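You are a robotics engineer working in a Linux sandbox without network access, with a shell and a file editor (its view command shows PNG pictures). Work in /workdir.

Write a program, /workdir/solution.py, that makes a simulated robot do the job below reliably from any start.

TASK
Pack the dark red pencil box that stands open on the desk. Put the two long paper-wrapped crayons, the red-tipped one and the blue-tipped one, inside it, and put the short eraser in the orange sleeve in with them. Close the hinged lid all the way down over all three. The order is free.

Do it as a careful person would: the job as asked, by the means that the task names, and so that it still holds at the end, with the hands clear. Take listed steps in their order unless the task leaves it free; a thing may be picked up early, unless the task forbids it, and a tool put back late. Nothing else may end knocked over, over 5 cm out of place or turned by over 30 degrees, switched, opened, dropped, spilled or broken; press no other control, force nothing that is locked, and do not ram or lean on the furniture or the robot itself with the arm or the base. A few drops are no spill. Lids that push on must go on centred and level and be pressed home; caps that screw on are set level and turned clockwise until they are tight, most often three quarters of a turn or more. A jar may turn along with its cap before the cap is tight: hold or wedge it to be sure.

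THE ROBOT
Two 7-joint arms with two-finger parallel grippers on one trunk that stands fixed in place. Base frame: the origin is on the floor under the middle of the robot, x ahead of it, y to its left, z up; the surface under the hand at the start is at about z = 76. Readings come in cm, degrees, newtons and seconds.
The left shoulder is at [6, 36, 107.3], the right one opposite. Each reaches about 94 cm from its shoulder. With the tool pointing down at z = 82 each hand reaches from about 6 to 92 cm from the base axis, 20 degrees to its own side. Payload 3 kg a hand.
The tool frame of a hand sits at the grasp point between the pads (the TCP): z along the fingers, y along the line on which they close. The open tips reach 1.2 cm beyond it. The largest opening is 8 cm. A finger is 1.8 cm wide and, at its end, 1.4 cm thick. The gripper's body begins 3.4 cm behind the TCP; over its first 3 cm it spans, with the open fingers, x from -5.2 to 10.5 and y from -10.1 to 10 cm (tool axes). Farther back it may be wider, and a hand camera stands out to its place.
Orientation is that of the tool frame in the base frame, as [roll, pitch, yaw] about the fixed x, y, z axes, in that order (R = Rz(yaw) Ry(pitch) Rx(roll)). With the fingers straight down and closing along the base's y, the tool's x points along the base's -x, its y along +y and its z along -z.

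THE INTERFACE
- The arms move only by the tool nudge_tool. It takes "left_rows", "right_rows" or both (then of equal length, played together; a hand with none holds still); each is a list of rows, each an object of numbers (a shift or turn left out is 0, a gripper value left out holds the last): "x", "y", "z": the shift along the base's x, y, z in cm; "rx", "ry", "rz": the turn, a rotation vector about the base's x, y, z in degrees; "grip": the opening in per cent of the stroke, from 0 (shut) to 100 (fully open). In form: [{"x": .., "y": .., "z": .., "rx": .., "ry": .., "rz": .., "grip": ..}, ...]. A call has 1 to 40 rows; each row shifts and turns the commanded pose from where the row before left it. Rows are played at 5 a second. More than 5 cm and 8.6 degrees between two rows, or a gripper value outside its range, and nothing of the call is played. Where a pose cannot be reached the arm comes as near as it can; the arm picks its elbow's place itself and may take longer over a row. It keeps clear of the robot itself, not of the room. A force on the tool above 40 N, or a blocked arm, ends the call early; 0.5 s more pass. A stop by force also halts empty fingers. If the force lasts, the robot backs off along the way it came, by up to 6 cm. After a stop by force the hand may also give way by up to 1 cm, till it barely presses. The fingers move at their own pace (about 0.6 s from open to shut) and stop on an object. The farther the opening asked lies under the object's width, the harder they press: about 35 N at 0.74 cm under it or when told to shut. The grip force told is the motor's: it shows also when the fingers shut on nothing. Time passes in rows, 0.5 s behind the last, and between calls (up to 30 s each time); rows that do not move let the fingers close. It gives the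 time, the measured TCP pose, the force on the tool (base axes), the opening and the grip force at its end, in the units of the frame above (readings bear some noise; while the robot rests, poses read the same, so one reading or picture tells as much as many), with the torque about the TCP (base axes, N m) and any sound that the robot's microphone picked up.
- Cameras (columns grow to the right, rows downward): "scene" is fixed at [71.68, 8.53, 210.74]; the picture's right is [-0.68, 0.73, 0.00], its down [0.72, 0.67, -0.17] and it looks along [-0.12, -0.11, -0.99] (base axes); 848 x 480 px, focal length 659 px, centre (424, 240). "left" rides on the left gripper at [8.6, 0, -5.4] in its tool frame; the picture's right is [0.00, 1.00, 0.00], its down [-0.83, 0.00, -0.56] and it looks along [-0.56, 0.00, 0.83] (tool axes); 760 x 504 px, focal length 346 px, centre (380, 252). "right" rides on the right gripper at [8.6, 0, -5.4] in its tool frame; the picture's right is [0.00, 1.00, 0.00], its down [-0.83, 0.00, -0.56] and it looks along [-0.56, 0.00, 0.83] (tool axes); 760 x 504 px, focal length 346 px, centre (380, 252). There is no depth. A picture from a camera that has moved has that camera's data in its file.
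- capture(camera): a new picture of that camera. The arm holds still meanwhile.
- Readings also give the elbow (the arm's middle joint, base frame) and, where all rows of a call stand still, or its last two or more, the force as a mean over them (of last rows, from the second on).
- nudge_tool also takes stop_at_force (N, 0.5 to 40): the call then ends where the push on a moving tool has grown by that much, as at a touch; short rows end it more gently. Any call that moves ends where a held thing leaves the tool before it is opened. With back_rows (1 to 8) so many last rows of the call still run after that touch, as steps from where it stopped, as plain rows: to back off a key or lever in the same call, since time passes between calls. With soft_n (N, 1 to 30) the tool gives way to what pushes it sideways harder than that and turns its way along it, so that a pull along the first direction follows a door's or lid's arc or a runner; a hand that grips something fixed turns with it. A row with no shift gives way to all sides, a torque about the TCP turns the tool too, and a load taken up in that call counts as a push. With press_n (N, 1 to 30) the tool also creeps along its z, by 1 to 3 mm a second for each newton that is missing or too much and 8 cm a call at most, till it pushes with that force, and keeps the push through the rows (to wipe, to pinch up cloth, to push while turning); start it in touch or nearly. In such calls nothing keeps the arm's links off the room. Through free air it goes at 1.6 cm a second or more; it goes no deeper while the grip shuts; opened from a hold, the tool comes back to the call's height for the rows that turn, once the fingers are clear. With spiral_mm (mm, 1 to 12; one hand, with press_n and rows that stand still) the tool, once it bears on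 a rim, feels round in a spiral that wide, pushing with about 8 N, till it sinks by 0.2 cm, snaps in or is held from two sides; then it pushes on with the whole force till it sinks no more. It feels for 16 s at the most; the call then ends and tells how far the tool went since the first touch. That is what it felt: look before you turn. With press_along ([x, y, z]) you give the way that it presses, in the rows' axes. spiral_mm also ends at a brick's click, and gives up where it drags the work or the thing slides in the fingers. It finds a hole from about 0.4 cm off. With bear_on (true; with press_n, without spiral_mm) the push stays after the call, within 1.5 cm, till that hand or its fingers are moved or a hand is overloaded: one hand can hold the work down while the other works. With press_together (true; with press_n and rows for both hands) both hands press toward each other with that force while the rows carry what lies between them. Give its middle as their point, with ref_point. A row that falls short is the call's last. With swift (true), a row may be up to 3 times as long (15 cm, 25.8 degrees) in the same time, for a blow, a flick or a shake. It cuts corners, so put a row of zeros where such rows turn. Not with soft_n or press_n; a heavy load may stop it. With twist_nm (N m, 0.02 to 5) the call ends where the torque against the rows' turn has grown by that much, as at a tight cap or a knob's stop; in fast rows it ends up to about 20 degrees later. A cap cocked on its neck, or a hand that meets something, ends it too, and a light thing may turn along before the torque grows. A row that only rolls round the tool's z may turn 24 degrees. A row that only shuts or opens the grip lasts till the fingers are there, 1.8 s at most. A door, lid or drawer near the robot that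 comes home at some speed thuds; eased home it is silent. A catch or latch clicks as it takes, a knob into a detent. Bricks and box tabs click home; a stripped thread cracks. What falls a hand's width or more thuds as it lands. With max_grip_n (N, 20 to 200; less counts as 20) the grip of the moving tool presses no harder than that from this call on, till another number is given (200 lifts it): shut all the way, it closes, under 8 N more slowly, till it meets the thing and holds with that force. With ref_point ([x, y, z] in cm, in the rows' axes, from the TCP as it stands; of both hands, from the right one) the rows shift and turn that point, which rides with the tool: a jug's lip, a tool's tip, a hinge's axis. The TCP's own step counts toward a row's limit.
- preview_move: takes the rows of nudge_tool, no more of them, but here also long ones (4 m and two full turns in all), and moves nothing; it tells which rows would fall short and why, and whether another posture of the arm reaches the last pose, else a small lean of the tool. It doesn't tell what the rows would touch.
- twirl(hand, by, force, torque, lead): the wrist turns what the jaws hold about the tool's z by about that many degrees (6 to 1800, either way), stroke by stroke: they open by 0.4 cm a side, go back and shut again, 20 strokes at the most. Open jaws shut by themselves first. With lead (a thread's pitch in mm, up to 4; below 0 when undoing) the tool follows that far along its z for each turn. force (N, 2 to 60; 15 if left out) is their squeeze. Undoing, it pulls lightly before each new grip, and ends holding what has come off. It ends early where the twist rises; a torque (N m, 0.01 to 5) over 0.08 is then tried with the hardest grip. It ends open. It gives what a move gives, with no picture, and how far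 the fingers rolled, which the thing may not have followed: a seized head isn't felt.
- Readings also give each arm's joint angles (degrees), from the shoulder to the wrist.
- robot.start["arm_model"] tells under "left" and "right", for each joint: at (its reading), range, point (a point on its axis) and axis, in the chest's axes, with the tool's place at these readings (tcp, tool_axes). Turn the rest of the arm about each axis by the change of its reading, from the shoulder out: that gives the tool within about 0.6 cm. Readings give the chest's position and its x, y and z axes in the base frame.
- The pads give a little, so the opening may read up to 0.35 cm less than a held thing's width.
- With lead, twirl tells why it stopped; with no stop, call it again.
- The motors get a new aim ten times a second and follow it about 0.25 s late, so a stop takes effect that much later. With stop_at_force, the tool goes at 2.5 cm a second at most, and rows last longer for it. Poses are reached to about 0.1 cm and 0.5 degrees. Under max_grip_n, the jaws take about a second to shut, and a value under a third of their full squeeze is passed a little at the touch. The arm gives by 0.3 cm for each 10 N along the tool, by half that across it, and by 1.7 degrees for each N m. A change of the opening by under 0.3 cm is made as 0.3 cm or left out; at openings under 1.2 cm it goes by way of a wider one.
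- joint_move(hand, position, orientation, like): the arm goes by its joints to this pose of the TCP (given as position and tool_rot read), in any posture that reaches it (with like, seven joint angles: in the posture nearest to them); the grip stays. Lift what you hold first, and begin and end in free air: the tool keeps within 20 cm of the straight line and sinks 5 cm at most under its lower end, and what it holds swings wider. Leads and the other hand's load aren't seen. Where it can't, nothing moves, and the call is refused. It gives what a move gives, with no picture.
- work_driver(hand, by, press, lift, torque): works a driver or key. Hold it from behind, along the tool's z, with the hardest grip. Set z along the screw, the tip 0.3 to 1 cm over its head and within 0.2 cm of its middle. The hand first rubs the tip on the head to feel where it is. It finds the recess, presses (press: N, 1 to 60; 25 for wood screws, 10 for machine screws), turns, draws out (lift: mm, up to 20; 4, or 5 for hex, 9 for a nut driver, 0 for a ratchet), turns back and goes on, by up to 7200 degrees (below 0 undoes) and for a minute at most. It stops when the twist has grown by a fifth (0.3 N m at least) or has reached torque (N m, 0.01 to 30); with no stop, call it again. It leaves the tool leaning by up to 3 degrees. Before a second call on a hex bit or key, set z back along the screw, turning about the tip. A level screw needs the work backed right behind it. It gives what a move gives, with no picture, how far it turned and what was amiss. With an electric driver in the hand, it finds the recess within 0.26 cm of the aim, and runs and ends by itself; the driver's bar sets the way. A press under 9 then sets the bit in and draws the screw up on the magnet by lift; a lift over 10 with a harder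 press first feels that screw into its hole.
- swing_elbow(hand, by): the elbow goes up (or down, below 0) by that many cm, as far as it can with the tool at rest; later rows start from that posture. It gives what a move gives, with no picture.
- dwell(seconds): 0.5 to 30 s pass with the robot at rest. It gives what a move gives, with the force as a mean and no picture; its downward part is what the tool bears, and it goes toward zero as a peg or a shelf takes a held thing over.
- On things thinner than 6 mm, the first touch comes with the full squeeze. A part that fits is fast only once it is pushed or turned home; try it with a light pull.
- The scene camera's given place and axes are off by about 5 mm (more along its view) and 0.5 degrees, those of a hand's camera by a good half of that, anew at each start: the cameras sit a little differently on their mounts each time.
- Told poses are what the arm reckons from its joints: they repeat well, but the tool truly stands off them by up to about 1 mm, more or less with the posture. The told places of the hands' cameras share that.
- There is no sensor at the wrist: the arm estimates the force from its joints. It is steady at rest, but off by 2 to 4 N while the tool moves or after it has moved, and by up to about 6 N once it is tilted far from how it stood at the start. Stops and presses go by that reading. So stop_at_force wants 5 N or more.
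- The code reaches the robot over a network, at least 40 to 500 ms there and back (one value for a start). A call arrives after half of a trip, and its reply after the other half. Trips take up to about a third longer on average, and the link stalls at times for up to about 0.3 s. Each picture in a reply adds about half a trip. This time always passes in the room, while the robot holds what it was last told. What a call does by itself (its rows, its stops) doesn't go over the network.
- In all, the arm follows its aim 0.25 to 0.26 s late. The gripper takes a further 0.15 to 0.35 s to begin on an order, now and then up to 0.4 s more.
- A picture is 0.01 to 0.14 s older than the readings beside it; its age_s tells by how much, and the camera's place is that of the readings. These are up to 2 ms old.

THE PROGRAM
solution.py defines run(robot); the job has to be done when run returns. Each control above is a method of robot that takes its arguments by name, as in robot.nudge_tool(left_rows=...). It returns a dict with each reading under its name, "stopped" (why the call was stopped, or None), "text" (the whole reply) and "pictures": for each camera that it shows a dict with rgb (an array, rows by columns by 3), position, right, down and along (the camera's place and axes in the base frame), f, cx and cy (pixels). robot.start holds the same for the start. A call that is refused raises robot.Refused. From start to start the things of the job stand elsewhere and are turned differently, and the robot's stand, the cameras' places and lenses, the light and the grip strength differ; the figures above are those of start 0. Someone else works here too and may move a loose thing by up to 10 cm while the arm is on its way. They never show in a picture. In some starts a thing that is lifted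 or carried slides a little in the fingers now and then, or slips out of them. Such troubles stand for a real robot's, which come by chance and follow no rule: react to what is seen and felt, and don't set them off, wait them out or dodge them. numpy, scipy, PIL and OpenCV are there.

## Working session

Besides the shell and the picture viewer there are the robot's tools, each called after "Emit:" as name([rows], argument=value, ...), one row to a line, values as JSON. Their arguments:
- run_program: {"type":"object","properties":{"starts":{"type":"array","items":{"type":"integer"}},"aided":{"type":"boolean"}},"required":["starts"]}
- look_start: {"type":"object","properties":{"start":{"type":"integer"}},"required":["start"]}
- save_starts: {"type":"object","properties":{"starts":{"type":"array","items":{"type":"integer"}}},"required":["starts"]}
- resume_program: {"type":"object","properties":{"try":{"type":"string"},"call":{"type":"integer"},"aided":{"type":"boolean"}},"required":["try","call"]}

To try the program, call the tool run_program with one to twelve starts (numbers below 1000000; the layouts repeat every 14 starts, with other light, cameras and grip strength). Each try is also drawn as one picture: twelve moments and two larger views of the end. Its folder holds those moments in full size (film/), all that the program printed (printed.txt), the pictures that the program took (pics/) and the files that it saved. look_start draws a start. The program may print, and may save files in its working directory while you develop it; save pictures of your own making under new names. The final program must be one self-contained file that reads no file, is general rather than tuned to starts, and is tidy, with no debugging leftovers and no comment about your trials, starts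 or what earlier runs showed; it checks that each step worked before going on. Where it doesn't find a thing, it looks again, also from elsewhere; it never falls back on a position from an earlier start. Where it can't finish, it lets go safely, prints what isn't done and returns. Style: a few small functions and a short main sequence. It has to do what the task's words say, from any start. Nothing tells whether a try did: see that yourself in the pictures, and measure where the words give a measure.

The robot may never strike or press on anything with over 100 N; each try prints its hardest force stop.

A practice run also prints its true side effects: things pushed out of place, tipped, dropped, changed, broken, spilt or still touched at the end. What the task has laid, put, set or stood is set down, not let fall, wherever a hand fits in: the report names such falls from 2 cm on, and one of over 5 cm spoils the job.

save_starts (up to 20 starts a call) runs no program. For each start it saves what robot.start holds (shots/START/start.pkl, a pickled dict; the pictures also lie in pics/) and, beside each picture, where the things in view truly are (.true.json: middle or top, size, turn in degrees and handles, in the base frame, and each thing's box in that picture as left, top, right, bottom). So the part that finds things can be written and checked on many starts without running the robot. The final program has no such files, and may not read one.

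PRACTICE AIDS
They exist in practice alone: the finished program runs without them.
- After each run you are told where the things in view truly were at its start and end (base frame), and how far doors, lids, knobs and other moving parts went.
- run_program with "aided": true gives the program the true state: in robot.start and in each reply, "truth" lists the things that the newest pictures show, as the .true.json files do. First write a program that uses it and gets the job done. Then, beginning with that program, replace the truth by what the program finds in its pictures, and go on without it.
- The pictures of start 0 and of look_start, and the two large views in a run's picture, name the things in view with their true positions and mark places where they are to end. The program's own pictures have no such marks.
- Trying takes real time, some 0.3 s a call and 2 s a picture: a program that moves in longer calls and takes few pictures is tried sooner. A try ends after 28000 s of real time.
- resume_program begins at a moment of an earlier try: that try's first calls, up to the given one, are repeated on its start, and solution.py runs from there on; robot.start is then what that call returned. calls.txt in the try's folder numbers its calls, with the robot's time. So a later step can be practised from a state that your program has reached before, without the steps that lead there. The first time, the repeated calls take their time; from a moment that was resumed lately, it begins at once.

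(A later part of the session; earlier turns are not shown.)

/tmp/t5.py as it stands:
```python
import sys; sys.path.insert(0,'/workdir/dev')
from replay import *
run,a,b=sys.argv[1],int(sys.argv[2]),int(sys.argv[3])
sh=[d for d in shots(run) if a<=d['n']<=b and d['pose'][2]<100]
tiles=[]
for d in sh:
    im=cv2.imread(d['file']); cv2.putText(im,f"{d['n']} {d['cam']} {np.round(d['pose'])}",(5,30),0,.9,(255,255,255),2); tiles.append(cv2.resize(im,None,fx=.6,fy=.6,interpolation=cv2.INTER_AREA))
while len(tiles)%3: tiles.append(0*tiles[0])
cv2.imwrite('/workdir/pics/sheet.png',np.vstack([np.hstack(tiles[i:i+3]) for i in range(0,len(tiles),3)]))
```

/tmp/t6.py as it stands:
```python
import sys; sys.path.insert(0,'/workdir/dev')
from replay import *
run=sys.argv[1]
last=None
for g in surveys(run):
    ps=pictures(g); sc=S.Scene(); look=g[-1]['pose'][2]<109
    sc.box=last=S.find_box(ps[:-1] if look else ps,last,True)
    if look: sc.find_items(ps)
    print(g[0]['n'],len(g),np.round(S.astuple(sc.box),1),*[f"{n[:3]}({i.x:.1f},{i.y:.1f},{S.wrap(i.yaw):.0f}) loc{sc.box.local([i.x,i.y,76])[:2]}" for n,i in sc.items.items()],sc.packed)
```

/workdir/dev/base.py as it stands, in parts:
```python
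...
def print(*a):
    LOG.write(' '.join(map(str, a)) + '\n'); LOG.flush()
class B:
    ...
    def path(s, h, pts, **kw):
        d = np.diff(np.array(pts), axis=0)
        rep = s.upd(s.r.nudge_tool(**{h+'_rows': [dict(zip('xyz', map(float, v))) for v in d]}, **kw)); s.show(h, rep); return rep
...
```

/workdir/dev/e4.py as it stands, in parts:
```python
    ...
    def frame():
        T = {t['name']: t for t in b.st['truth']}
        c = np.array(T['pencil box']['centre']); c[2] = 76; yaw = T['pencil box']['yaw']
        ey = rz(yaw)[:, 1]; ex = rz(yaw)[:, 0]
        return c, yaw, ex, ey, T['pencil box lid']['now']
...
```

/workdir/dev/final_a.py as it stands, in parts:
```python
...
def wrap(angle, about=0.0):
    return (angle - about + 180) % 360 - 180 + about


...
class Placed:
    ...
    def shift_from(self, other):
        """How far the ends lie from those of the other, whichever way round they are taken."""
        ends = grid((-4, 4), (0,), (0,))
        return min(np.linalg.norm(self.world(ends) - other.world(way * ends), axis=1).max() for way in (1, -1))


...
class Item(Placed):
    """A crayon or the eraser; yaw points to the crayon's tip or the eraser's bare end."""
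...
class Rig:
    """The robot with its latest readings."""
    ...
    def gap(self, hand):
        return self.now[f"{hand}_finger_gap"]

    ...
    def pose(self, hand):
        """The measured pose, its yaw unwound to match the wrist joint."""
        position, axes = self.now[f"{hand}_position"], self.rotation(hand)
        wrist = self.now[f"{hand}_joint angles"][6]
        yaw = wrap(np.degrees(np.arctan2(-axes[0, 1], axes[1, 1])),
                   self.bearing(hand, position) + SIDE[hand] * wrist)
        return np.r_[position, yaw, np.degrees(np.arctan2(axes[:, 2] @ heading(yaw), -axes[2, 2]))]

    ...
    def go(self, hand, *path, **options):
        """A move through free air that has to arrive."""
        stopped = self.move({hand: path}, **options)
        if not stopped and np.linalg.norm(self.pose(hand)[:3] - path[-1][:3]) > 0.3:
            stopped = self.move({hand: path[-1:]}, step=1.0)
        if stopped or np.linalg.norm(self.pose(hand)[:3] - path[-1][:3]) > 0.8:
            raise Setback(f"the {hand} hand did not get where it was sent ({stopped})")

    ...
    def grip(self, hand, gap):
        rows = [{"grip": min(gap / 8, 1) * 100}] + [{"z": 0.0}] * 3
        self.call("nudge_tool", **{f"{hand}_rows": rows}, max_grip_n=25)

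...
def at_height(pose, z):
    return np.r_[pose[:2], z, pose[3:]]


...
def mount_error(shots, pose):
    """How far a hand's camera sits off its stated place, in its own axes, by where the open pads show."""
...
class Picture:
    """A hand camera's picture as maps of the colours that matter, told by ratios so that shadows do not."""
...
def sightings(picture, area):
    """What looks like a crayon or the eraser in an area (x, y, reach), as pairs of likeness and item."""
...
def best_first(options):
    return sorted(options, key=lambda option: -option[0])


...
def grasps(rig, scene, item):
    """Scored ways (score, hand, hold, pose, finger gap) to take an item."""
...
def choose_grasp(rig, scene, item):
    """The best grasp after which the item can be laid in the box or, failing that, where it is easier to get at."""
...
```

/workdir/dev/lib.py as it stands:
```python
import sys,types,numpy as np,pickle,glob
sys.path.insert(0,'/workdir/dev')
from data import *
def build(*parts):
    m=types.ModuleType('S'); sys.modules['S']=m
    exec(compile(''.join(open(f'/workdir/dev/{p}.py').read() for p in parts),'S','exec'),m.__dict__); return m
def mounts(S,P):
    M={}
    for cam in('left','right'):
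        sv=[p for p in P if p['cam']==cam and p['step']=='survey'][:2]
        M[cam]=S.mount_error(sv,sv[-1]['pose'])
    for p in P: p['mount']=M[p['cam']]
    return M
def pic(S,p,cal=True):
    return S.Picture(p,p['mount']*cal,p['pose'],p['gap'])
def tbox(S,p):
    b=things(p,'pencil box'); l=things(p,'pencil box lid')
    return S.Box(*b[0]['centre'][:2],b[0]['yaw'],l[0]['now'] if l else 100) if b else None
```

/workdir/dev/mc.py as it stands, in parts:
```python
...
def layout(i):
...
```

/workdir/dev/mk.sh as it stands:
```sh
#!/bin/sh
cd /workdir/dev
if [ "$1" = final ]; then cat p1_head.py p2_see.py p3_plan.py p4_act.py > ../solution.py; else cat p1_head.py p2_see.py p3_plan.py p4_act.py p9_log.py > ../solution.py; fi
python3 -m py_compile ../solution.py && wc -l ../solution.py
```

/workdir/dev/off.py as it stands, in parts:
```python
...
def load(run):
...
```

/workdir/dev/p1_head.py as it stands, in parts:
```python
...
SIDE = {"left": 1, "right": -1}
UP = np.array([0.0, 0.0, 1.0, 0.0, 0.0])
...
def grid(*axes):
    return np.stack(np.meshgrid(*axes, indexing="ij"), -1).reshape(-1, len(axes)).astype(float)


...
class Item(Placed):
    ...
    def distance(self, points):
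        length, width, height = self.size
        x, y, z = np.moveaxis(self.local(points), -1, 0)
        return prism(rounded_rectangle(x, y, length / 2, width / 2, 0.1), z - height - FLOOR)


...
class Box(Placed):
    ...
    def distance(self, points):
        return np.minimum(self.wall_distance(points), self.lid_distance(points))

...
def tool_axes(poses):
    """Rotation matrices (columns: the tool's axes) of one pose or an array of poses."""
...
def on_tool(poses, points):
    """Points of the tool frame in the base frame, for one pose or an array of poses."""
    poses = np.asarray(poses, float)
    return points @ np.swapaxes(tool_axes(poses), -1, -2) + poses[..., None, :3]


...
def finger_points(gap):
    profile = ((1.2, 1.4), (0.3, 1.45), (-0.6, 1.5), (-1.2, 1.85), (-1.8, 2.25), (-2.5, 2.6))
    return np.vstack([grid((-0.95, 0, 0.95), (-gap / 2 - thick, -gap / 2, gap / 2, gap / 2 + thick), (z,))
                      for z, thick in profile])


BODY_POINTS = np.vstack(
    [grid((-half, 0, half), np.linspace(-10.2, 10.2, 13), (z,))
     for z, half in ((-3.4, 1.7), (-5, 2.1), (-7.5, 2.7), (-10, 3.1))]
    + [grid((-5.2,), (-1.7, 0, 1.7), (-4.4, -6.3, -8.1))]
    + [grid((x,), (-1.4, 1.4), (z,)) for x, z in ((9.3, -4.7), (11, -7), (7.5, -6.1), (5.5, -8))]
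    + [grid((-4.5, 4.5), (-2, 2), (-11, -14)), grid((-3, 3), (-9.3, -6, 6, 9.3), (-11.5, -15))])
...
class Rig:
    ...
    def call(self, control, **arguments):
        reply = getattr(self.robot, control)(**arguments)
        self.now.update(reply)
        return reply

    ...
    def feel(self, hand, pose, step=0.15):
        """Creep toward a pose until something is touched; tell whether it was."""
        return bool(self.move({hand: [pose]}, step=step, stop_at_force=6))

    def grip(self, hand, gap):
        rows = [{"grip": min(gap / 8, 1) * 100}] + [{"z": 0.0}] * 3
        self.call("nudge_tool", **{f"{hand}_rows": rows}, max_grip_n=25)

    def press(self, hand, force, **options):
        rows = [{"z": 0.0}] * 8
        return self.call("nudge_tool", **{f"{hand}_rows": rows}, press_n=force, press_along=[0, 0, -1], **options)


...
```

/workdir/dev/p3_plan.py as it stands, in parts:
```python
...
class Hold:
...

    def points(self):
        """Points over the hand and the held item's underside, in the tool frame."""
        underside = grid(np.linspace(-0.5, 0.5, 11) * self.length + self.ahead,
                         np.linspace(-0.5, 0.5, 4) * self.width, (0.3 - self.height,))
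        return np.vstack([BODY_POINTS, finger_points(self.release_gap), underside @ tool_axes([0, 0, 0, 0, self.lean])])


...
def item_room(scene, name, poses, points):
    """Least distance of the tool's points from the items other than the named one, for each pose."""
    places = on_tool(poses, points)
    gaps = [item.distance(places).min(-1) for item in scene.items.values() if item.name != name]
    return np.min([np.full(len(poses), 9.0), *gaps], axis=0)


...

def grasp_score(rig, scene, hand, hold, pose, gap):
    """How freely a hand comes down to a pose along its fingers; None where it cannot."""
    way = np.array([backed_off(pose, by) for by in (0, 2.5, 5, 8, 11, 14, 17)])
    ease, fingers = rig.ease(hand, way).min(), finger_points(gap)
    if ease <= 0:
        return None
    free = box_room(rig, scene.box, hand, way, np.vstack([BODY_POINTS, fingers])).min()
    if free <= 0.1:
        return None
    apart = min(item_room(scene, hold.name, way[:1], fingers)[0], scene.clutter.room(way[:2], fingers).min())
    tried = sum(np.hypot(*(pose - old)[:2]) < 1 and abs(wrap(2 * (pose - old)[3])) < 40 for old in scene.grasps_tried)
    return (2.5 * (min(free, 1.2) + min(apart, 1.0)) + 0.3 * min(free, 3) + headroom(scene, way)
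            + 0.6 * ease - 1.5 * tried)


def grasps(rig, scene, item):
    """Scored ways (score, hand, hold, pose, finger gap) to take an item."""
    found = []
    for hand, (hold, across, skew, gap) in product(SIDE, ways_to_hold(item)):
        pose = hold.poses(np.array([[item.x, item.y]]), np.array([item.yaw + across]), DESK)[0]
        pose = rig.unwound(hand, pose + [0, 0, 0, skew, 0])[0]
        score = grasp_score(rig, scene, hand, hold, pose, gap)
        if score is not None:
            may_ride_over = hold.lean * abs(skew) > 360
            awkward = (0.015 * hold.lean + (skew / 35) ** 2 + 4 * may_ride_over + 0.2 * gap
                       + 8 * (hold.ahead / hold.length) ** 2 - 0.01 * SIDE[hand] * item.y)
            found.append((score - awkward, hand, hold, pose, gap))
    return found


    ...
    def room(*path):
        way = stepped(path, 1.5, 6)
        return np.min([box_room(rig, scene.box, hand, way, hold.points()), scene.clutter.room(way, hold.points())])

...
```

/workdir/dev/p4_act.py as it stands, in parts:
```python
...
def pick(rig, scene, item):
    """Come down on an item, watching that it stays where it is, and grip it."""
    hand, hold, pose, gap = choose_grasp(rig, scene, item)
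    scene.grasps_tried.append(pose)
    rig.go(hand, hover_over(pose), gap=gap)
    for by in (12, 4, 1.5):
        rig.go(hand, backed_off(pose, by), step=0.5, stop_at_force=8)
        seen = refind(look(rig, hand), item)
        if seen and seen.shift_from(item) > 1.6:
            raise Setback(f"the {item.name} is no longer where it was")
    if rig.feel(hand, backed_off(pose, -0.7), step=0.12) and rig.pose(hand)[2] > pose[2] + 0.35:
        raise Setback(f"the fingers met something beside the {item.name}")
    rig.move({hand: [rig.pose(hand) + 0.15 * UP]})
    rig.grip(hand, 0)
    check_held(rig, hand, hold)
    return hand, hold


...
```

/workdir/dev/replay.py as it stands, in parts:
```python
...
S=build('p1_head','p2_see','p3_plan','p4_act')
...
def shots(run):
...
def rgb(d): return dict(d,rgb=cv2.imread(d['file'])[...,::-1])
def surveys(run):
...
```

```bash
cd /workdir; cp solution.py dev/final_a.py; cat dev/p1_head.py dev/p2_see.py dev/p3_plan.py dev/p4_act.py > solution.py; cat >> solution.py <<'E'


def run(robot):
    start = dict(robot.start)
    import pickle
    for k, v in pickle.load(open('/workdir/shots/4/start.pkl', 'rb')).items():
        start.setdefault(k, v)
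    class R: pass
    r = R(); r.start = start; r.capture = robot.capture; r.nudge_tool = robot.nudge_tool
    rig = Rig(r)
    def show(tag):
        t = robot.capture(camera="right").get("truth") or []
        print(tag, np.round(rig.pose("right"), 1), rig.gap("right"), [(x["name"], x["centre"], x["yaw"]) for x in t if x["name"] in ("crayon", "pencil box")])
    show("before")
    rig.grip("right", 0)
    show("gripped")
    rig.go("right", at_height(rig.pose("right"), 86), step=3)
    show("lifted")
E
```

```text
(no output)
```

Emit:
resume_program(try="017_start123456", call=118, aided=true)

```text
start 123456: the program crashed; ended at 234 s after 4 calls; force stops 0; side effects: pencil box was pushed out of place; picture: runs/018_start123456/film.png
truly, at the start (base frame, cm): crayon middle [49.8, 33.3, 76.4], turned -73.0 degrees; pencil box middle [60.4, 0.4, 77.7], turned -105.0 degrees; crayon middle [49.9, 5.6, 76.4], turned -87.0 degrees; eraser middle [62.6, -36.9, 76.6], turned -138.0 degrees; pencil box lid middle [67.9, -1.6, 84.7], turned to 100.0 degrees (shut 0.0, open 100.0); hole press lever middle [76.6, -41.0, 89.5], turned to -0.0 degrees (shut 0.0, open 30.0); chipboard scrap middle [74.0, -20.1, 76.1], turned -65.0 degrees; ink pad middle [79.0, 33.0, 76.8], turned -90.0 degrees; chipboard scrap middle [80.1, 23.9, 76.1], turned -105.0 degrees; chipboard scrap middle [73.2, -32.9, 76.1], turned -20.0 degrees
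truly, at the end (base frame, cm): crayon middle [66.7, 4.1, 76.7], turned -41.0 degrees; pencil box middle [67.0, -1.4, 77.7], turned -75.0 degrees; crayon middle [53.6, -7.5, 76.4], turned -121.0 degrees; eraser middle [62.6, -36.9, 76.6], turned -138.0 degrees; pencil box lid middle [74.4, 0.6, 84.8], turned to 99.1 degrees (shut 0.0, open 100.0); middle desk drawer middle [63.1, 0.0, 65.3], slid to 0.0 (shut 0.0, open 32.0); chipboard scrap middle [74.0, -20.1, 76.1], turned -65.0 degrees; chipboard scrap middle [73.2, -32.9, 76.1], turned -20.0 degrees; pink craft mat middle [85.8, 0.0, 76.1], turned -103.0 degrees; self-adhesive rose middle [84.0, -23.5, 76.6], turned -53.0 degrees; waxed backing card middle [83.0, -25.7, 76.0], turned -98.0 degrees; self-adhesive rose middle [82.0, -28.0, 76.6], turned -16.0 degrees; rubber stamp middle [75.0, 44.0, 77.4], turned -90.0 degrees; wooden plaque middle [76.5, 56.0, 76.6], turned -87.0 degrees; sequin pot lid middle [89.3, -4.8, 77.8], turned -90.0 degrees; rubber stamp middle [80.5, 44.0, 77.4], turned -85.0 degrees
truly, parts that move: pencil box lid turns from 0 (shut) to 100 (open) degrees: 100 at the start, 99.1 to 100 on the way, 99.1 at the end; hole press lever turns from 0 (shut) to 30 (open) degrees: -0 at the start, -0 to -0 on the way, -0 at the end; hole press pin slides from 0 (shut) to 22 (open) mm: -0 at the start, -0 to -0 on the way, -0 at the end; embosser crank turns from 0 (shut) to 720 (open) degrees: 0 at the start, 0 to 0 on the way, 0 at the end; roller yoke slides from 0 (shut) to 3 (open) mm: -0 at the start, -0 to -0 on the way, -0 at the end; embosser bed slides from 0 (shut) to 120 (open) mm: 0 at the start, 0 to 0 on the way, 0 at the end; embosser roller turns from 0 (shut) to 360 (open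) degrees: -0 at the start, -0 to -0 on the way, -0 at the end; middle desk drawer slides from 0 (shut) to 320 (open) mm: 0 at the start, 0 to 0 on the way, 0 at the end
before [52.3 -9.5 77.4 59.3  0.2] 4.8 [('crayon', [61.5, 4.7, 76.7], -55.0), ('pencil box', [60.4, 0.4, 77.7], -105.0), ('crayon', [51.9, -7.4, 76.4], -75.0)]
gripped [52.3 -9.5 77.4 59.4 -0.1] 0.68 [('crayon', [66.7, 4.1, 76.7], -41.0), ('pencil box', [67.0, -1.4, 77.7], -75.0), ('crayon', [53.5, -7.4, 76.4], -121.0)]
Traceback (most recent call last):
  File "solution.py", line 1062, in run
    rig.go("right", at_height(rig.pose("right"), 86), step=3)
    ~~~~~~^^^^^^^^^^^^^^^^^^^^^^^^^^^^^^^^^^^^^^^^^^^^^^^^^^^
  File "solution.py", line 261, in go
    raise Setback(f"the {hand} hand did not get where it was sent ({stopped})")
<run_path>.Setback: the right hand did not get where it was sent (stopped in row 3 (right hand): the held thing left the tool; the commanded pose is now the measured one)
```

```bash
cd /workdir; cp dev/final_a.py solution.py
```

```text
(no output)
```

```bash
cd /workdir; python3 - <<'E'
def sub(p,pairs):
    s=open(p).read()
    for a,b in pairs:
        if a not in s: print('MISSING',a[:60]); continue
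        s=s.replace(a,b)
    open(p,'w').write(s)
sub('dev/p3_plan.py',[
('''    def points(self):
        """Points over the hand and the held item's underside, in the tool frame."""
        underside = grid(np.linspace(-0.5, 0.5, 11) * self.length + self.ahead,
                         np.linspace(-0.5, 0.5, 4) * self.width, (0.3 - self.height,))
        return np.vstack([BODY_POINTS, finger_points(self.release_gap), underside @ tool_axes([0, 0, 0, 0, self.lean])])
''','''    def underside(self):
        """Points over the held item's underside, in the tool frame."""
        return grid(np.linspace(-0.5, 0.5, 11) * self.length + self.ahead, np.linspace(-0.5, 0.5, 4) * self.width,
                    (0.3 - self.height,)) @ tool_axes([0, 0, 0, 0, self.lean])

    def points(self):
        return np.vstack([BODY_POINTS, finger_points(self.release_gap), self.underside()])
'''),
('''def grasp_score(rig,''','''def swings_clear(scene, hold, pose, skew):
    """Whether an item that the fingers turn into line keeps off everything; its end would flick a light thing away."""
    swing, points = np.linspace(pose - [0, 0, 0, skew, 0], pose, 9), hold.underside()
    rooms = np.array([scene.box.distance(on_tool(swing, points)).min(-1),
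                      item_room(scene, hold.name, swing, points), scene.clutter.room(swing, points)])
    return (rooms >= rooms[:, :1].clip(None, 1.3) - 0.1).all()


def grasp_score(rig,'''),
('''        if score is not None:
            may_ride_over''','''        if score is not None and swings_clear(scene, hold, pose, skew):
            may_ride_over''')])
E
cat > dev/hook.py <<'E'


def resumed(robot):
    import pickle
    start = dict(robot.start)
    for k, v in pickle.load(open('/workdir/shots/4/start.pkl', 'rb')).items():
        start.setdefault(k, v)
    class R: pass
    r = R(); r.start = start; r.capture = robot.capture; r.nudge_tool = robot.nudge_tool
    return Rig(r)
E
cat dev/p1_head.py dev/p2_see.py dev/p3_plan.py dev/p4_act.py dev/hook.py > solution.py; cat >> solution.py <<'E'


def run(robot):
    rig = resumed(robot)
    def show(tag):
        t = robot.capture(camera="right").get("truth") or []
        print(tag, rig.now["time"], rig.gap("right"), [(x["name"], x["centre"], x["yaw"]) for x in t if x["name"] in ("crayon", "pencil box")])
    r = rig.call("nudge_tool", right_rows=[{"grip": g / 8 * 100} for g in np.arange(4.45, 1.2, -0.35)], max_grip_n=25)
    show(("stepped", r["stopped"]))
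    rig.grip("right", 0)
    show("gripped")
E
```

```text
(no output)
```

Emit:
resume_program(try="017_start123456", call=118, aided=true)

```text
start 123456: the program ran to its end; ended at 234 s after 4 calls; force stops 0; side effects: crayon is still touched; picture: runs/019_start123456/film.png
truly, at the start (base frame, cm): crayon middle [49.8, 33.3, 76.4], turned -73.0 degrees; pencil box middle [60.4, 0.4, 77.7], turned -105.0 degrees; crayon middle [49.9, 5.6, 76.4], turned -87.0 degrees; eraser middle [62.6, -36.9, 76.6], turned -138.0 degrees; pencil box lid middle [67.9, -1.6, 84.7], turned to 100.0 degrees (shut 0.0, open 100.0); hole press lever middle [76.6, -41.0, 89.5], turned to -0.0 degrees (shut 0.0, open 30.0); chipboard scrap middle [74.0, -20.1, 76.1], turned -65.0 degrees; ink pad middle [79.0, 33.0, 76.8], turned -90.0 degrees; chipboard scrap middle [80.1, 23.9, 76.1], turned -105.0 degrees; chipboard scrap middle [73.2, -32.9, 76.1], turned -20.0 degrees
truly, at the end (base frame, cm): crayon middle [62.8, 3.7, 76.7], turned -42.0 degrees; pencil box middle [63.7, -0.9, 77.7], turned -87.0 degrees; crayon middle [53.4, -7.6, 76.4], turned -120.0 degrees; eraser middle [62.6, -36.9, 76.6], turned -138.0 degrees; pencil box lid middle [71.5, -0.6, 84.8], turned to 99.4 degrees (shut 0.0, open 100.0); middle desk drawer middle [63.1, 0.0, 65.3], slid to 0.0 (shut 0.0, open 32.0); chipboard scrap middle [74.0, -20.1, 76.1], turned -65.0 degrees; chipboard scrap middle [73.2, -32.9, 76.1], turned -20.0 degrees; pink craft mat middle [85.8, 0.0, 76.1], turned -103.0 degrees; self-adhesive rose middle [84.0, -23.5, 76.6], turned -53.0 degrees; waxed backing card middle [83.0, -25.7, 76.0], turned -98.0 degrees; self-adhesive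 rose middle [82.0, -28.0, 76.6], turned -16.0 degrees; rubber stamp middle [75.0, 44.0, 77.4], turned -90.0 degrees; sequin pot lid middle [89.3, -4.8, 77.8], turned -90.0 degrees; wooden plaque middle [76.5, 56.0, 76.6], turned -87.0 degrees; rubber stamp middle [80.5, 44.0, 77.4], turned -85.0 degrees
truly, parts that move: pencil box lid turns from 0 (shut) to 100 (open) degrees: 100 at the start, 99.4 to 100 on the way, 99.4 at the end; hole press lever turns from 0 (shut) to 30 (open) degrees: -0 at the start, -0 to -0 on the way, -0 at the end; middle desk drawer slides from 0 (shut) to 320 (open) mm: 0 at the start, 0 to 0 on the way, 0 at the end
('stepped', None) 231.8 1.3 [('crayon', [61.5, 4.7, 76.7], -55.0), ('pencil box', [60.4, 0.4, 77.7], -105.0), ('crayon', [52.9, -7.4, 76.4], -106.0)]
gripped 233.9 0.68 [('crayon', [62.8, 3.7, 76.7], -42.0), ('pencil box', [63.7, -0.9, 77.7], -87.0), ('crayon', [53.4, -7.7, 76.4], -120.0)]
```

```bash
cd /workdir; cat dev/p1_head.py dev/p2_see.py dev/p3_plan.py dev/p4_act.py dev/hook.py > solution.py; cat >> solution.py <<'E'


def run(robot):
    rig = resumed(robot)
    hand = min(SIDE, key=lambda h: rig.pose(h)[2])
    for force in (8, 15, 22, 30, 30):
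        r = rig.press(hand, force)
        print(force, r["time"], np.round(rig.pose(hand), 2), r[f"{hand}_contact_force"], r["stopped"], r.get("heard"))
        if r["stopped"]:
            rig.feel(hand, rig.pose(hand) - 3 * UP)
E
```

```text
(no output)
```

Emit:
resume_program(try="017_start271828", call=163)

```text
start 271828: the program ran to its end; ended at 355 s after 5 calls; force stops 0; side effects: pencil box lid is still touched; picture: runs/020_start271828/film.png
truly, at the start (base frame, cm): crayon middle [49.8, 33.3, 76.4], turned -73.0 degrees; pencil box middle [60.4, 0.4, 77.7], turned -105.0 degrees; crayon middle [49.9, 5.6, 76.4], turned -87.0 degrees; eraser middle [62.6, -36.9, 76.6], turned -138.0 degrees; pencil box lid middle [67.9, -1.6, 84.7], turned to 100.0 degrees (shut 0.0, open 100.0); hole press lever middle [76.6, -41.0, 89.5], turned to -0.0 degrees (shut 0.0, open 30.0); chipboard scrap middle [74.0, -20.1, 76.1], turned -65.0 degrees; chipboard scrap middle [73.2, -32.9, 76.1], turned -20.0 degrees; hole press pin middle [81.5, -41.0, 83.0], slid to -0.0 (shut 0.0, open 2.2); self-adhesive rose middle [82.0, -28.0, 76.6], turned -16.0 degrees; waxed backing card middle [83.0, -25.7, 76.0], turned -98.0 degrees; self-adhesive rose middle [84.0, -23.5, 76.6], turned -53.0 degrees; hole press middle [80.3, -41.0, 81.0], turned -90.0 degrees; ink pad middle [79.0, 33.0, 76.8], turned -90.0 degrees; rubber stamp middle [75.0, 44.0, 77.4], turned -90.0 degrees; chipboard scrap middle [93.1, -31.4, 76.1], turned -130.0 degrees
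truly, at the end (base frame, cm): crayon middle [61.8, 4.4, 76.7], turned -55.0 degrees; pencil box middle [60.7, 0.3, 77.7], turned -105.0 degrees; crayon middle [59.2, -5.1, 76.7], turned 25.0 degrees; pencil box lid middle [60.6, 0.3, 80.6], turned to -0.0 degrees (shut 0.0, open 100.0); middle desk drawer middle [63.1, 0.0, 65.3], slid to 0.0 (shut 0.0, open 32.0); chipboard scrap middle [74.0, -20.1, 76.1], turned -65.0 degrees; hole press lever middle [76.6, -41.0, 89.5], turned to -0.0 degrees (shut 0.0, open 30.0); pink craft mat middle [85.8, 0.0, 76.1], turned -103.0 degrees; embosser crank middle [74.3, -69.0, 87.2], turned to 0.0 degrees (shut 0.0, open 720.0); chipboard scrap middle [80.1, 23.9, 76.1], turned -105.0 degrees; sequin pot lid middle [89.3, -4.8, 77.8], turned -90.0 degrees; sequin pot middle [89.3, -4.8, 76.9], turned -90.0 degrees; hole press pin middle [81.5, -41.0, 83.0], slid to -0.0 (shut 0.0, open 2.2); steel ruler middle [92.2, -5.3, 76.3], turned -103.0 degrees; self-adhesive rose middle [84.0, -23.5, 76.6], turned -53.0 degrees; ink pad middle [79.0, 33.0, 76.8], turned -90.0 degrees
truly, parts that move: pencil box lid turns from 0 (shut) to 100 (open) degrees: 100 at the start, -0 to 100 on the way, -0 at the end; hole press lever turns from 0 (shut) to 30 (open) degrees: -0 at the start, -0 to -0 on the way, -0 at the end; hole press pin slides from 0 (shut) to 22 (open) mm: -0 at the start, -0 to -0 on the way, -0 at the end; embosser bed slides from 0 (shut) to 120 (open) mm: 0 at the start, 0 to 0 on the way, 0 at the end; embosser roller turns from 0 (shut) to 360 (open) degrees: -0 at the start, -0 to -0 on the way, -0 at the end; middle desk drawer slides from 0 (shut) to 320 (open) mm: 0 at the start, 0 to 0 on the way, 0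 at the end; right desk drawer slides from 0 (shut) to 320 (open) mm: 0 at the start, 0 to 0 on the way, 0 at the end; embosser crank turns from 0 (shut) to 720 (open) degrees: 0 at the start, 0 to 0 on the way, 0 at the end
8 345.2 [ 56.49   1.37  82.6  -15.2    0.  ] [-2.0, 1.1, 8.7] None None
15 347.6 [ 56.51   1.35  82.52 -15.2    0.2 ] [-1.3, 1.0, 14.5] None None
22 349.9 [ 56.54   1.33  82.25 -15.2    0.4 ] [-3.2, 1.1, 21.4] None click
30 352.2 [ 56.58   1.3   82.24 -15.2    0.5 ] [-4.2, 2.2, 29.9] None None
30 354.6 [ 56.61   1.28  82.24 -15.2    0.5 ] [-4.2, 0.4, 29.6] None None
```

```bash
cd /workdir; cp dev/final_a.py solution.py
```

```text
(no output)
```

```bash
cd /workdir; python3 - <<'E'
def sub(p,pairs):
    s=open(p).read()
    for a,b in pairs:
        if a not in s: print('MISSING',a[:60]); continue
        s=s.replace(a,b)
    open(p,'w').write(s)
sub('dev/p1_head.py',[
('''    def grip(self, hand, gap):
        rows = [{"grip": min(gap / 8, 1) * 100}] + [{"z": 0.0}] * 3
''','''    def grip(self, hand, *gaps):
        """Bring the fingers to one gap after another, with a light squeeze."""
        rows = [{"grip": min(gap / 8, 1) * 100} for gap in gaps] + [{"z": 0.0}] * 3
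''')])
sub('dev/p4_act.py',[
('''    rig.grip(hand, 0)
''','''    rig.grip(hand, *np.arange(gap - 0.35, hold.width + 0.4, -0.35), 0)
'''),
('"""Come down on an item, watching that it stays where it is, and grip it."""','"""Come down on an item, watching that it stays where it is, and shut the fingers on it bit by bit."""')])
E
for r in 017_start31415 017_start60606 017_start8675; do echo $r; python3 /tmp/t6.py $r | sed 's/ loc\[[^]]*\]//g; s/ crayon//g' | head -6; done; python3 /tmp/t5.py 017_start8675 70 130
```

```text
017_start31415
3 15 [ 52.6  -4.6 230.5 100. ] red(62.8,28.1,56) era(62.3,-25.8,122) blu(59.7,39.7,-170) set()
63 7 [ 52.6  -4.5 230.2 100. ] era(62.3,-26.1,121) blu(59.7,39.7,-170) red(55.2,-0.3,101) {'red'}
107 7 [ 52.6  -4.6 230.2 100. ] era(62.2,-26.1,124) blu(49.8,-8.2,-179) red(55.2,-0.2,100) {'red', 'blue'}
136 7 [ 52.6  -4.6 230.5 100. ] era(61.0,-35.8,127) blu(49.8,-8.2,-179) red(55.2,-0.1,100) {'red', 'blue'}
177 7 [ 52.6  -4.6 230.5 100. ] blu(49.7,-8.0,-179) red(55.2,-0.2,100) era(51.9,-4.5,-31) {'red', 'blue', 'eraser'}
208 6 [ 52.6  -4.5 230.   54.5] set()
017_start60606
3 15 [ 61.6  -5.6 166.5  98.5] era(55.3,-32.8,-10) red(54.8,11.3,-137) blu(61.7,25.6,172) set()
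49 7 [ 61.6  -5.6 166.8  99.5] era(55.4,-33.0,-13) red(55.9,5.0,-137) blu(62.2,25.7,172) set()
94 7 [ 61.6  -5.6 166.8  99.5] era(55.5,-32.1,-26) red(57.1,-3.8,117) blu(62.2,25.7,172) {'red'}
136 7 [ 61.6  -5.6 166.5  99. ] era(55.6,-32.0,-12) blu(66.3,-6.9,-144) red(57.0,-3.8,118) {'blue', 'red'}
177 7 [ 61.6  -5.6 166.8  99.5] red(57.1,-3.7,117) blu(66.2,-6.8,-145) era(62.6,-5.0,-137) {'eraser', 'blue', 'red'}
207 6 [ 61.8  -5.6 166.5  53. ] set()
017_start8675
3 15 [ 61.4 -15.4 168.  100. ] red(56.1,2.2,18) era(59.5,-38.8,-72) blu(57.2,18.8,-165) set()
65 7 [ 61.4 -15.4 168.  100. ] era(59.5,-38.8,-73) red(57.0,-14.4,118) blu(57.2,18.7,-165) {'red'}
106 7 [ 61.4 -15.4 168.2 100. ] era(59.5,-38.8,-72) red(57.0,-14.3,118) blu(67.1,-16.7,-70) {'blue', 'red'}
138 7 [ 61.4 -15.4 168.  100. ] era(61.1,-29.2,-157) red(56.9,-14.3,118) blu(67.1,-16.6,-70) {'blue', 'red'}
179 7 [ 61.4 -15.4 168.  100. ] blu(67.3,-16.6,-70) era(64.7,-16.2,10) red(56.9,-14.3,118) {'blue', 'red', 'eraser'}
210 6 [ 61.5 -15.4 168.8  52.5] set()
```

View /workdir/pics/sheet.png

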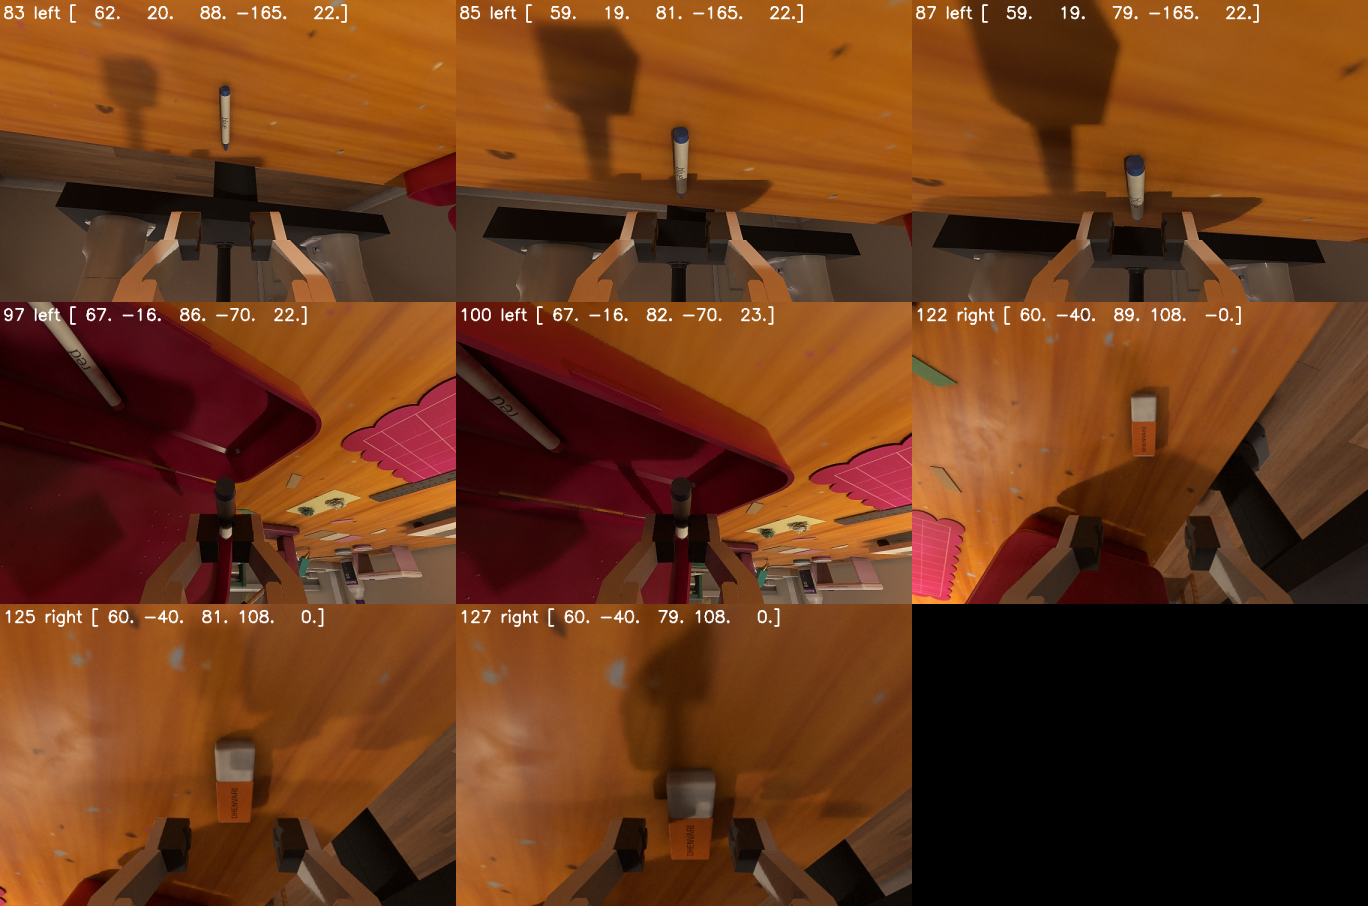

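```bash
cd /workdir; cat > /tmp/t7.py <<'E'
import sys; sys.path.insert(0,'/workdir/dev')
import os; os.environ['OMP_NUM_THREADS']='1'; os.environ['OPENBLAS_NUM_THREADS']='1'
from replay import *
cv2.setNumThreads(1)
def job(run):
    sh=shots(run); out=[]
    g=[rgb(d) for d in surveys(run)[0]]; m={}
    for cam in S.SIDE:
        sv=[d for d in g if d['cam']==cam and d['pose'][2]>109]; m[cam]=S.mount_error(sv,sv[-1]['pose'])
    for a,b,c in zip(sh,sh[1:],sh[2:]):
        if 87<a['pose'][2]<90.5 and 80<b['pose'][2]<82.5 and 78<c['pose'][2]<79.6:
            x,y=c['pose'][:2]+1.5*S.tool_axes(c['pose'])[:2,2]
            p=S.Picture(rgb(a),m[a['cam']],a['pose'],3.3)
            v=[s for s in S.sightings(p,(x,y,13)) if np.hypot(s[1].x-x,s[1].y-y)<4.5]
            if not v: out.append('[first none]'); continue
            sc,it=max(v,key=lambda s:s[0]); r=[sc]
            for d in (b,c):
                p=S.Picture(rgb(d),m[d['cam']],d['pose'],4.0 if it.name=='eraser' else 2.6)
                r.append(max((s for s,o in S.sightings(p,(it.x,it.y,13)) if o.name==it.name and o.shift_from(it)<1.6),default=0))
            out.append(f"{it.name[0]}{'*' if min(r)<.42 else ''}"+'/'.join(f'{int(100*k)}' for k in r))
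    return run+' '+' '.join(out)
from multiprocessing import Pool
for t in Pool(2).map(job,[os.path.basename(r) for r in sorted(glob.glob('/workdir/runs/01[5-7]_*'))],1): print(t)
E
time python3 /tmp/t7.py
```

```text
015_start140 r100/93/92 r100/97/92 b100/99/93 e98/98/92
015_start141 r100/95/96 [first none] e100/100/97
015_start142 r98/99/92 b95/99/98 e80/83/69
015_start143 r100/100/85 b89/92/85 e94/95/93 e93/88/78
015_start144 r99/99/94 r99/97/94 b97/93/89 e*63/0/0
015_start145 r64/77/76 b99/98/94 e96/100/100
015_start146 r99/97/88 b100/100/91 b100/100/98 e93/94/86
016_start147 r99/94/84 b98/92/80 e100/99/99
016_start148 r99/94/83 b*100/0/0 b100/100/93 e*63/36/0 e*33/0/26
016_start149 r100/93/83 b100/99/85 e95/100/92
016_start150 r98/97/96 b100/100/100 e97/97/97
016_start151 r100/98/92 b100/88/61 e*27/0/0
016_start152 r99/96/89 b94/99/98 e75/55/54
016_start153 r100/98/91 b94/99/99 e97/97/100
017_start123456 r99/100/96 b100/86/73 b*99/68/39 b84/83/88 e*75/94/0
017_start20317 r100/88/68 b85/90/96 e*91/96/0
017_start271828 r99/99/96 b97/87/81 e*78/0/0
017_start31415 r98/91/77 b97/100/98 e*99/0/0 e99/99/99
017_start4242 r100/95/91 b100/100/99 e99/96/93
017_start5014 r99/98/94 b100/98/96 e*90/87/0
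017_start60606 r*100/0/0 r100/98/93 b100/100/94 e95/94/73
017_start77778 r99/98/82 b100/100/98 e*57/38/39
017_start8675 r94/94/84 b98/98/98 e97/99/98 e*90/74/0
017_start999983 r81/80/72 b100/99/99 e98/99/100
real	0m23.403s
user	0m44.174s
sys	0m1.049s
```

```bash
cd /workdir; cat > /tmp/t8.py <<'E'
import sys; sys.path.insert(0,'/workdir/dev')
from mc import *
rig,sc=layout(4)
sc.items['red crayon']=S.Item(60.7,6.0,124,'red crayon',S.CRAYON)
n=sc.items['blue crayon']=S.Item(51.7,-7.1,-75,'blue crayon',S.CRAYON)
g=S.best_first(S.grasps(rig,sc,n)); print(len(g))
for x in g[:5]: print(round(x[0],1),x[1],x[2],x[3],'skew',round(S.wrap(2*(x[3][3]-n.yaw))/2))
print(S.choose_grasp(rig,sc,n))
E
python3 /tmp/t8.py; time python3 dev/mc.py 30 2>&1 | tail -30
```

```text
27
3.0 left Hold(name='blue crayon', length=np.float64(9.2), width=np.float64(0.8), lean=12, ahead=np.float64(0.0)) [ 51.7  -7.1  77.5 -75.   12. ] skew 0
3.0 right Hold(name='blue crayon', length=np.float64(9.2), width=np.float64(0.8), lean=0, ahead=np.float64(0.0)) [ 51.7  -7.1  77.3 105.    0. ] skew 0
2.9 left Hold(name='blue crayon', length=np.float64(9.2), width=np.float64(0.8), lean=0, ahead=np.float64(0.0)) [ 51.7  -7.1  77.3 -75.    0. ] skew 0
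2.6 right Hold(name='blue crayon', length=np.float64(9.2), width=np.float64(0.8), lean=12, ahead=np.float64(0.0)) [ 51.7  -7.1  77.5 -75.   12. ] skew 0
2.6 left Hold(name='blue crayon', length=np.float64(9.2), width=np.float64(0.8), lean=12, ahead=np.float64(1.38)) [ 51.3  -5.8  77.5 -90.   12. ] skew -15
('left', Hold(name='blue crayon', length=np.float64(9.2), width=np.float64(0.8), lean=12, ahead=np.float64(0.0)), array([ 51.7,  -7.1,  77.5, -75. ,  12. ]), np.float64(2.6))
1 blue crayon local [ 0.7 11.8] -5 at 49 11
2 eraser local [-11.1   5.6] 74 at 63 -19
2 eraser local [0.8 9.1] 74 at 61 -7
2 eraser local [2.6 9.1] 74 at 61 -5
2 eraser local [-12.5   6. ] 74 at 62 -21
3 eraser local [-1.4  9.1] -66 at 53 -8
10 blue crayon local [13.3  3. ] 88 at 45 26
10 blue crayon local [11.2 -1.8] 88 at 50 25
10 blue crayon local [11.2  2.4] 88 at 46 24
10 blue crayon local [11.3  1. ] 88 at 47 24
1260 10
real	2m35.112s
user	2m35.186s
sys	0m0.090s
```

```bash
cd /workdir; dev/mk.sh >/dev/null; cat >> solution.py <<'E'


_logged_run = run
def run(robot):
    for k, v in _pickle.load(open('/workdir/shots/4/start.pkl', 'rb')).items():
        robot.start.setdefault(k, v)
    _logged_run(robot)
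E
```

```text
(no output)
```

Emit:
resume_program(try="017_start123456", call=108, aided=true)

```text
start 123456: the program ran to its end; ended at 752 s after 289 calls; force stops 0; side effects: none; picture: runs/021_start123456/film.png
truly, at the start (base frame, cm): crayon middle [49.8, 33.3, 76.4], turned -73.0 degrees; pencil box middle [60.4, 0.4, 77.7], turned -105.0 degrees; crayon middle [49.9, 5.6, 76.4], turned -87.0 degrees; eraser middle [62.6, -36.9, 76.6], turned -138.0 degrees; pencil box lid middle [67.9, -1.6, 84.7], turned to 100.0 degrees (shut 0.0, open 100.0); hole press lever middle [76.6, -41.0, 89.5], turned to -0.0 degrees (shut 0.0, open 30.0); chipboard scrap middle [74.0, -20.1, 76.1], turned -65.0 degrees; ink pad middle [79.0, 33.0, 76.8], turned -90.0 degrees; chipboard scrap middle [80.1, 23.9, 76.1], turned -105.0 degrees; chipboard scrap middle [73.2, -32.9, 76.1], turned -20.0 degrees
truly, at the end (base frame, cm): pencil box middle [60.7, 0.2, 77.7], turned -105.0 degrees; pencil box lid middle [60.7, 0.2, 80.6], turned to -0.0 degrees (shut 0.0, open 100.0); hole press lever middle [76.6, -41.0, 89.5], turned to -0.0 degrees (shut 0.0, open 30.0); hole press pin middle [81.5, -41.0, 83.0], slid to -0.0 (shut 0.0, open 2.2); rubber stamp middle [75.0, 44.0, 77.4], turned -90.0 degrees; wooden plaque middle [76.5, 56.0, 76.6], turned -87.0 degrees; embosser bed middle [82.5, -62.8, 79.8], slid to 0.0 (shut 0.0, open 12.0); rubber stamp middle [80.5, 44.0, 77.4], turned -85.0 degrees; hole press middle [80.3, -41.0, 81.0], turned -90.0 degrees; embosser roller middle [82.5, -69.0, 82.0], turned to -0.0 degrees (shut 0.0, open 360.0); sanding block middle [76.0, 70.0, 77.5], turned 0.0 degrees; chipboard scrap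 middle [73.2, -32.9, 76.1], turned -20.0 degrees; ink pad middle [79.0, 33.0, 76.8], turned -90.0 degrees; embossing press middle [82.5, -69.0, 81.1], turned -90.0 degrees; paint dauber middle [88.5, 56.0, 80.1], turned -90.0 degrees; left desk drawer middle [63.1, 55.0, 65.3], slid to 0.0 (shut 0.0, open 32.0)
truly, parts that move: pencil box lid turns from 0 (shut) to 100 (open) degrees: 100 at the start, -0 to 100 on the way, -0 at the end; hole press lever turns from 0 (shut) to 30 (open) degrees: -0 at the start, -0 to -0 on the way, -0 at the end; hole press pin slides from 0 (shut) to 22 (open) mm: -0 at the start, -0 to -0 on the way, -0 at the end; embosser crank turns from 0 (shut) to 720 (open) degrees: 0 at the start, 0 to 0 on the way, 0 at the end; roller yoke slides from 0 (shut) to 3 (open) mm: -0 at the start, -0 to -0 on the way, -0 at the end; embosser bed slides from 0 (shut) to 120 (open) mm: 0 at the start, 0 to 0 on the way, 0 at the end; embosser roller turns from 0 (shut) to 360 (open) degrees: -0 at the start, -0 to -0 on the way, -0 at the end; middle desk drawer slides from 0 (shut) to 320 (open) mm: 0 at the start, 0 to 0 on the way, 0 at the end
Setback: the left hand did not get where it was sent (stopped in row 4 (left hand): the force on the tool changed by as much as was asked; the commanded pose now lies on the row's line, as far along as the tool got)
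Setback: the right hand did not get where it was sent (stopped in row 4 (right hand): the force on the tool changed by as much as was asked; the commanded pose now lies on the row's line, as far along as the tool got)
Setback: the left hand did not get where it was sent (stopped in row 3 (left hand): the force on the tool changed by as much as was asked; the commanded pose now lies on the row's line, as far along as the tool got)
Setback: the left hand did not get where it was sent (stopped in row 3 (left hand): the force on the tool changed by as much as was asked; the commanded pose now lies on the row's line, as far along as the tool got)
Setback: the left hand did not get where it was sent (stopped in row 5 (left hand): the held thing left the tool; the commanded pose is now the measured one)
Setback: the right hand did not get where it was sent (stopped in row 3 (right hand): the held thing left the tool; the commanded pose is now the measured one)
Done: both crayons and the eraser are in the box, and its lid is shut.
```

```bash
cd /workdir; dev/mk.sh final; awk 'length>120{print FILENAME":"NR": "length}' solution.py; r=$(ls -d runs/02*_start123456 | tail -1); sed -n 1,32p $r/log.txt | cut -c1-170; grep -n "max_grip" $r/log.txt | cut -c1-150
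```

```text
1056 ../solution.py
== survey pics 0-14 box(60.4,0.4,-105,lid 100) era(62.9,-37.0,-138) red(60.9,5.5,125) blu(51.7,-7.2,-75) packed ['red'] edge 44.0 13.2s
== pick blu(51.7,-7.2,-75)
   choose_grasp left hold(w0.8,12,0.0) [51.7, -7.2, 77.5, -75.5, 12.0] 2.60 2.1s
252.1 l [50.56, -3.05, 97.94, -75.74, 11.7] F[-0.8, -1.3, 1.1] g2.64   
256.3 l [51.16, -4.62, 89.38, -75.56, 12.1] F[-2.1, 0.6, 0.4] g2.64 {'stop_at_force': 8}  
   picture 15 cra[61.5,4.7,76.7]-55/0 pen[60.4,0.4,77.7]-105/0 cra[51.9,-7.4,76.4]-75/79 era[62.6,-36.9,76.6]-138/0 lid100.0
   refind blu(51.8,-7.5,-75) 0.1s
260.5 l [51.38, -6.32, 81.34, -75.56, 12.2] F[0.4, -0.2, -0.5] g2.64 {'stop_at_force': 8}  
   picture 16 cra[61.5,4.7,76.7]-55/0 pen[60.4,0.4,77.7]-105/0 cra[51.9,-7.4,76.4]-75/79 era[62.6,-36.9,76.6]-138/0 lid100.0
   refind blu(51.9,-7.5,-75) 0.2s
262.2 l [51.58, -6.51, 80.76, -75.24, 12.3] F[-0.4, -0.2, 3.2] g2.64 {'stop_at_force': 8} STOP stopped in row 4 (left hand): the force on the tool changed by as much 
!! pick Setback("the left hand did not get where it was sent (stopped in row 4 (left hand): the force on the tool changed by as much as was asked; the commanded pose now 
264.4 l [50.49, -2.83, 97.92, -75.12, 11.7] F[-0.6, -0.7, -0.6] g2.64   
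268.1 l [59.96, 52.04, 110.07, 0.17, -20.0] F[-0.2, -0.8, -1.7] g7.96   
== survey pics 17-23 box(60.4,0.4,-105,lid 100) era(62.4,-36.8,-137) red(60.5,6.3,124) blu(51.6,-7.1,-75) packed ['red'] edge 44.0 5.5s
== pick blu(51.6,-7.1,-75)
   choose_grasp right hold(w0.8,12,1.4) [52.0, -8.4, 77.5, 119.7, 12.0] 3.14 2.2s
295.7 r [54.15, -12.21, 97.95, 119.98, 11.9] F[-1.1, -0.7, -0.8] g3.16   
300.6 r [53.2, -10.51, 89.12, 119.28, 11.9] F[-1.7, -0.5, -0.6] g3.16 {'stop_at_force': 8}  
   picture 24 cra[61.5,4.7,76.7]-54/2 pen[60.5,0.4,77.7]-104/0 cra[51.9,-7.4,76.4]-75/79 era[62.6,-36.9,76.6]-138/0 lid100.0
   refind blu(51.8,-7.4,-75) 0.2s
304.7 r [52.46, -9.24, 81.44, 119.78, 12.1] F[0.1, 0.4, 0.1] g3.16 {'stop_at_force': 8}  
   picture 25 cra[61.5,4.7,76.7]-54/2 pen[60.5,0.4,77.7]-104/0 cra[51.9,-7.4,76.4]-75/79 era[62.6,-36.9,76.6]-138/0 lid100.0
   refind blu(51.9,-7.5,-75) 0.2s
306.5 r [52.4, -9.08, 80.73, 119.8, 11.8] F[-0.6, -0.6, 1.8] g3.16 {'stop_at_force': 8} STOP stopped in row 4 (right hand): the force on the tool changed by as muc 
!! pick Setback("the right hand did not get where it was sent (stopped in row 4 (right hand): the force on the tool changed by as much as was asked; the commanded pose no
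308.7 r [54.09, -12.25, 97.95, 119.72, 12.0] F[-1.0, 1.3, -0.7] g3.16   
312.8 r [60.06, -52.0, 109.96, -0.17, -20.0] F[-1.1, 1.4, -0.7] g8.0   
== survey pics 26-32 box(60.5,0.4,-105,lid 100) era(62.5,-36.8,-139) red(60.6,6.3,124) blu(51.7,-7.2,-75) packed ['red'] edge 44.0 5.5s
== pick blu(51.7,-7.2,-75)
   choose_grasp left hold(w0.8,12,1.4) [51.3, -5.9, 77.5, -90.3, 12.0] 3.14 1.7s
337.3 l [51.28, -1.46, 97.89, -90.3, 11.8] F[0.0, -0.5, -0.4] g3.24   
72:434.5 l [50.79, -3.97, 77.67, -75.54, 22.0] F[-0.3, -0.7, -0.9] g0.68 {'max_grip_n': 25}  
105:496.6 r [50.02, -15.48, 77.48, 3.32, 12.2] F[-1.5, 0.5, -1.2] g0.68 {'max_grip_n': 25}  
127:548.0 r [62.1, -37.1, 77.33, 40.8, -0.5] F[-0.6, 0.0, -0.1] g2.12 {'max_grip_n': 25}  
141:564.6 r [58.33, -3.8, 77.71, -15.2, -0.2] F[-0.7, -0.1, -0.4] g3.12 {'max_grip_n': 25}  
160:616.0 r [48.91, -15.63, 77.32, 3.5, 0.1] F[-1.3, 0.8, -0.8] g0.68 {'max_grip_n': 25}  
174:629.5 r [59.16, 2.37, 77.54, -47.5, 0.2] F[-1.6, -1.2, 2.6] g1.66 {'max_grip_n': 25}  
```

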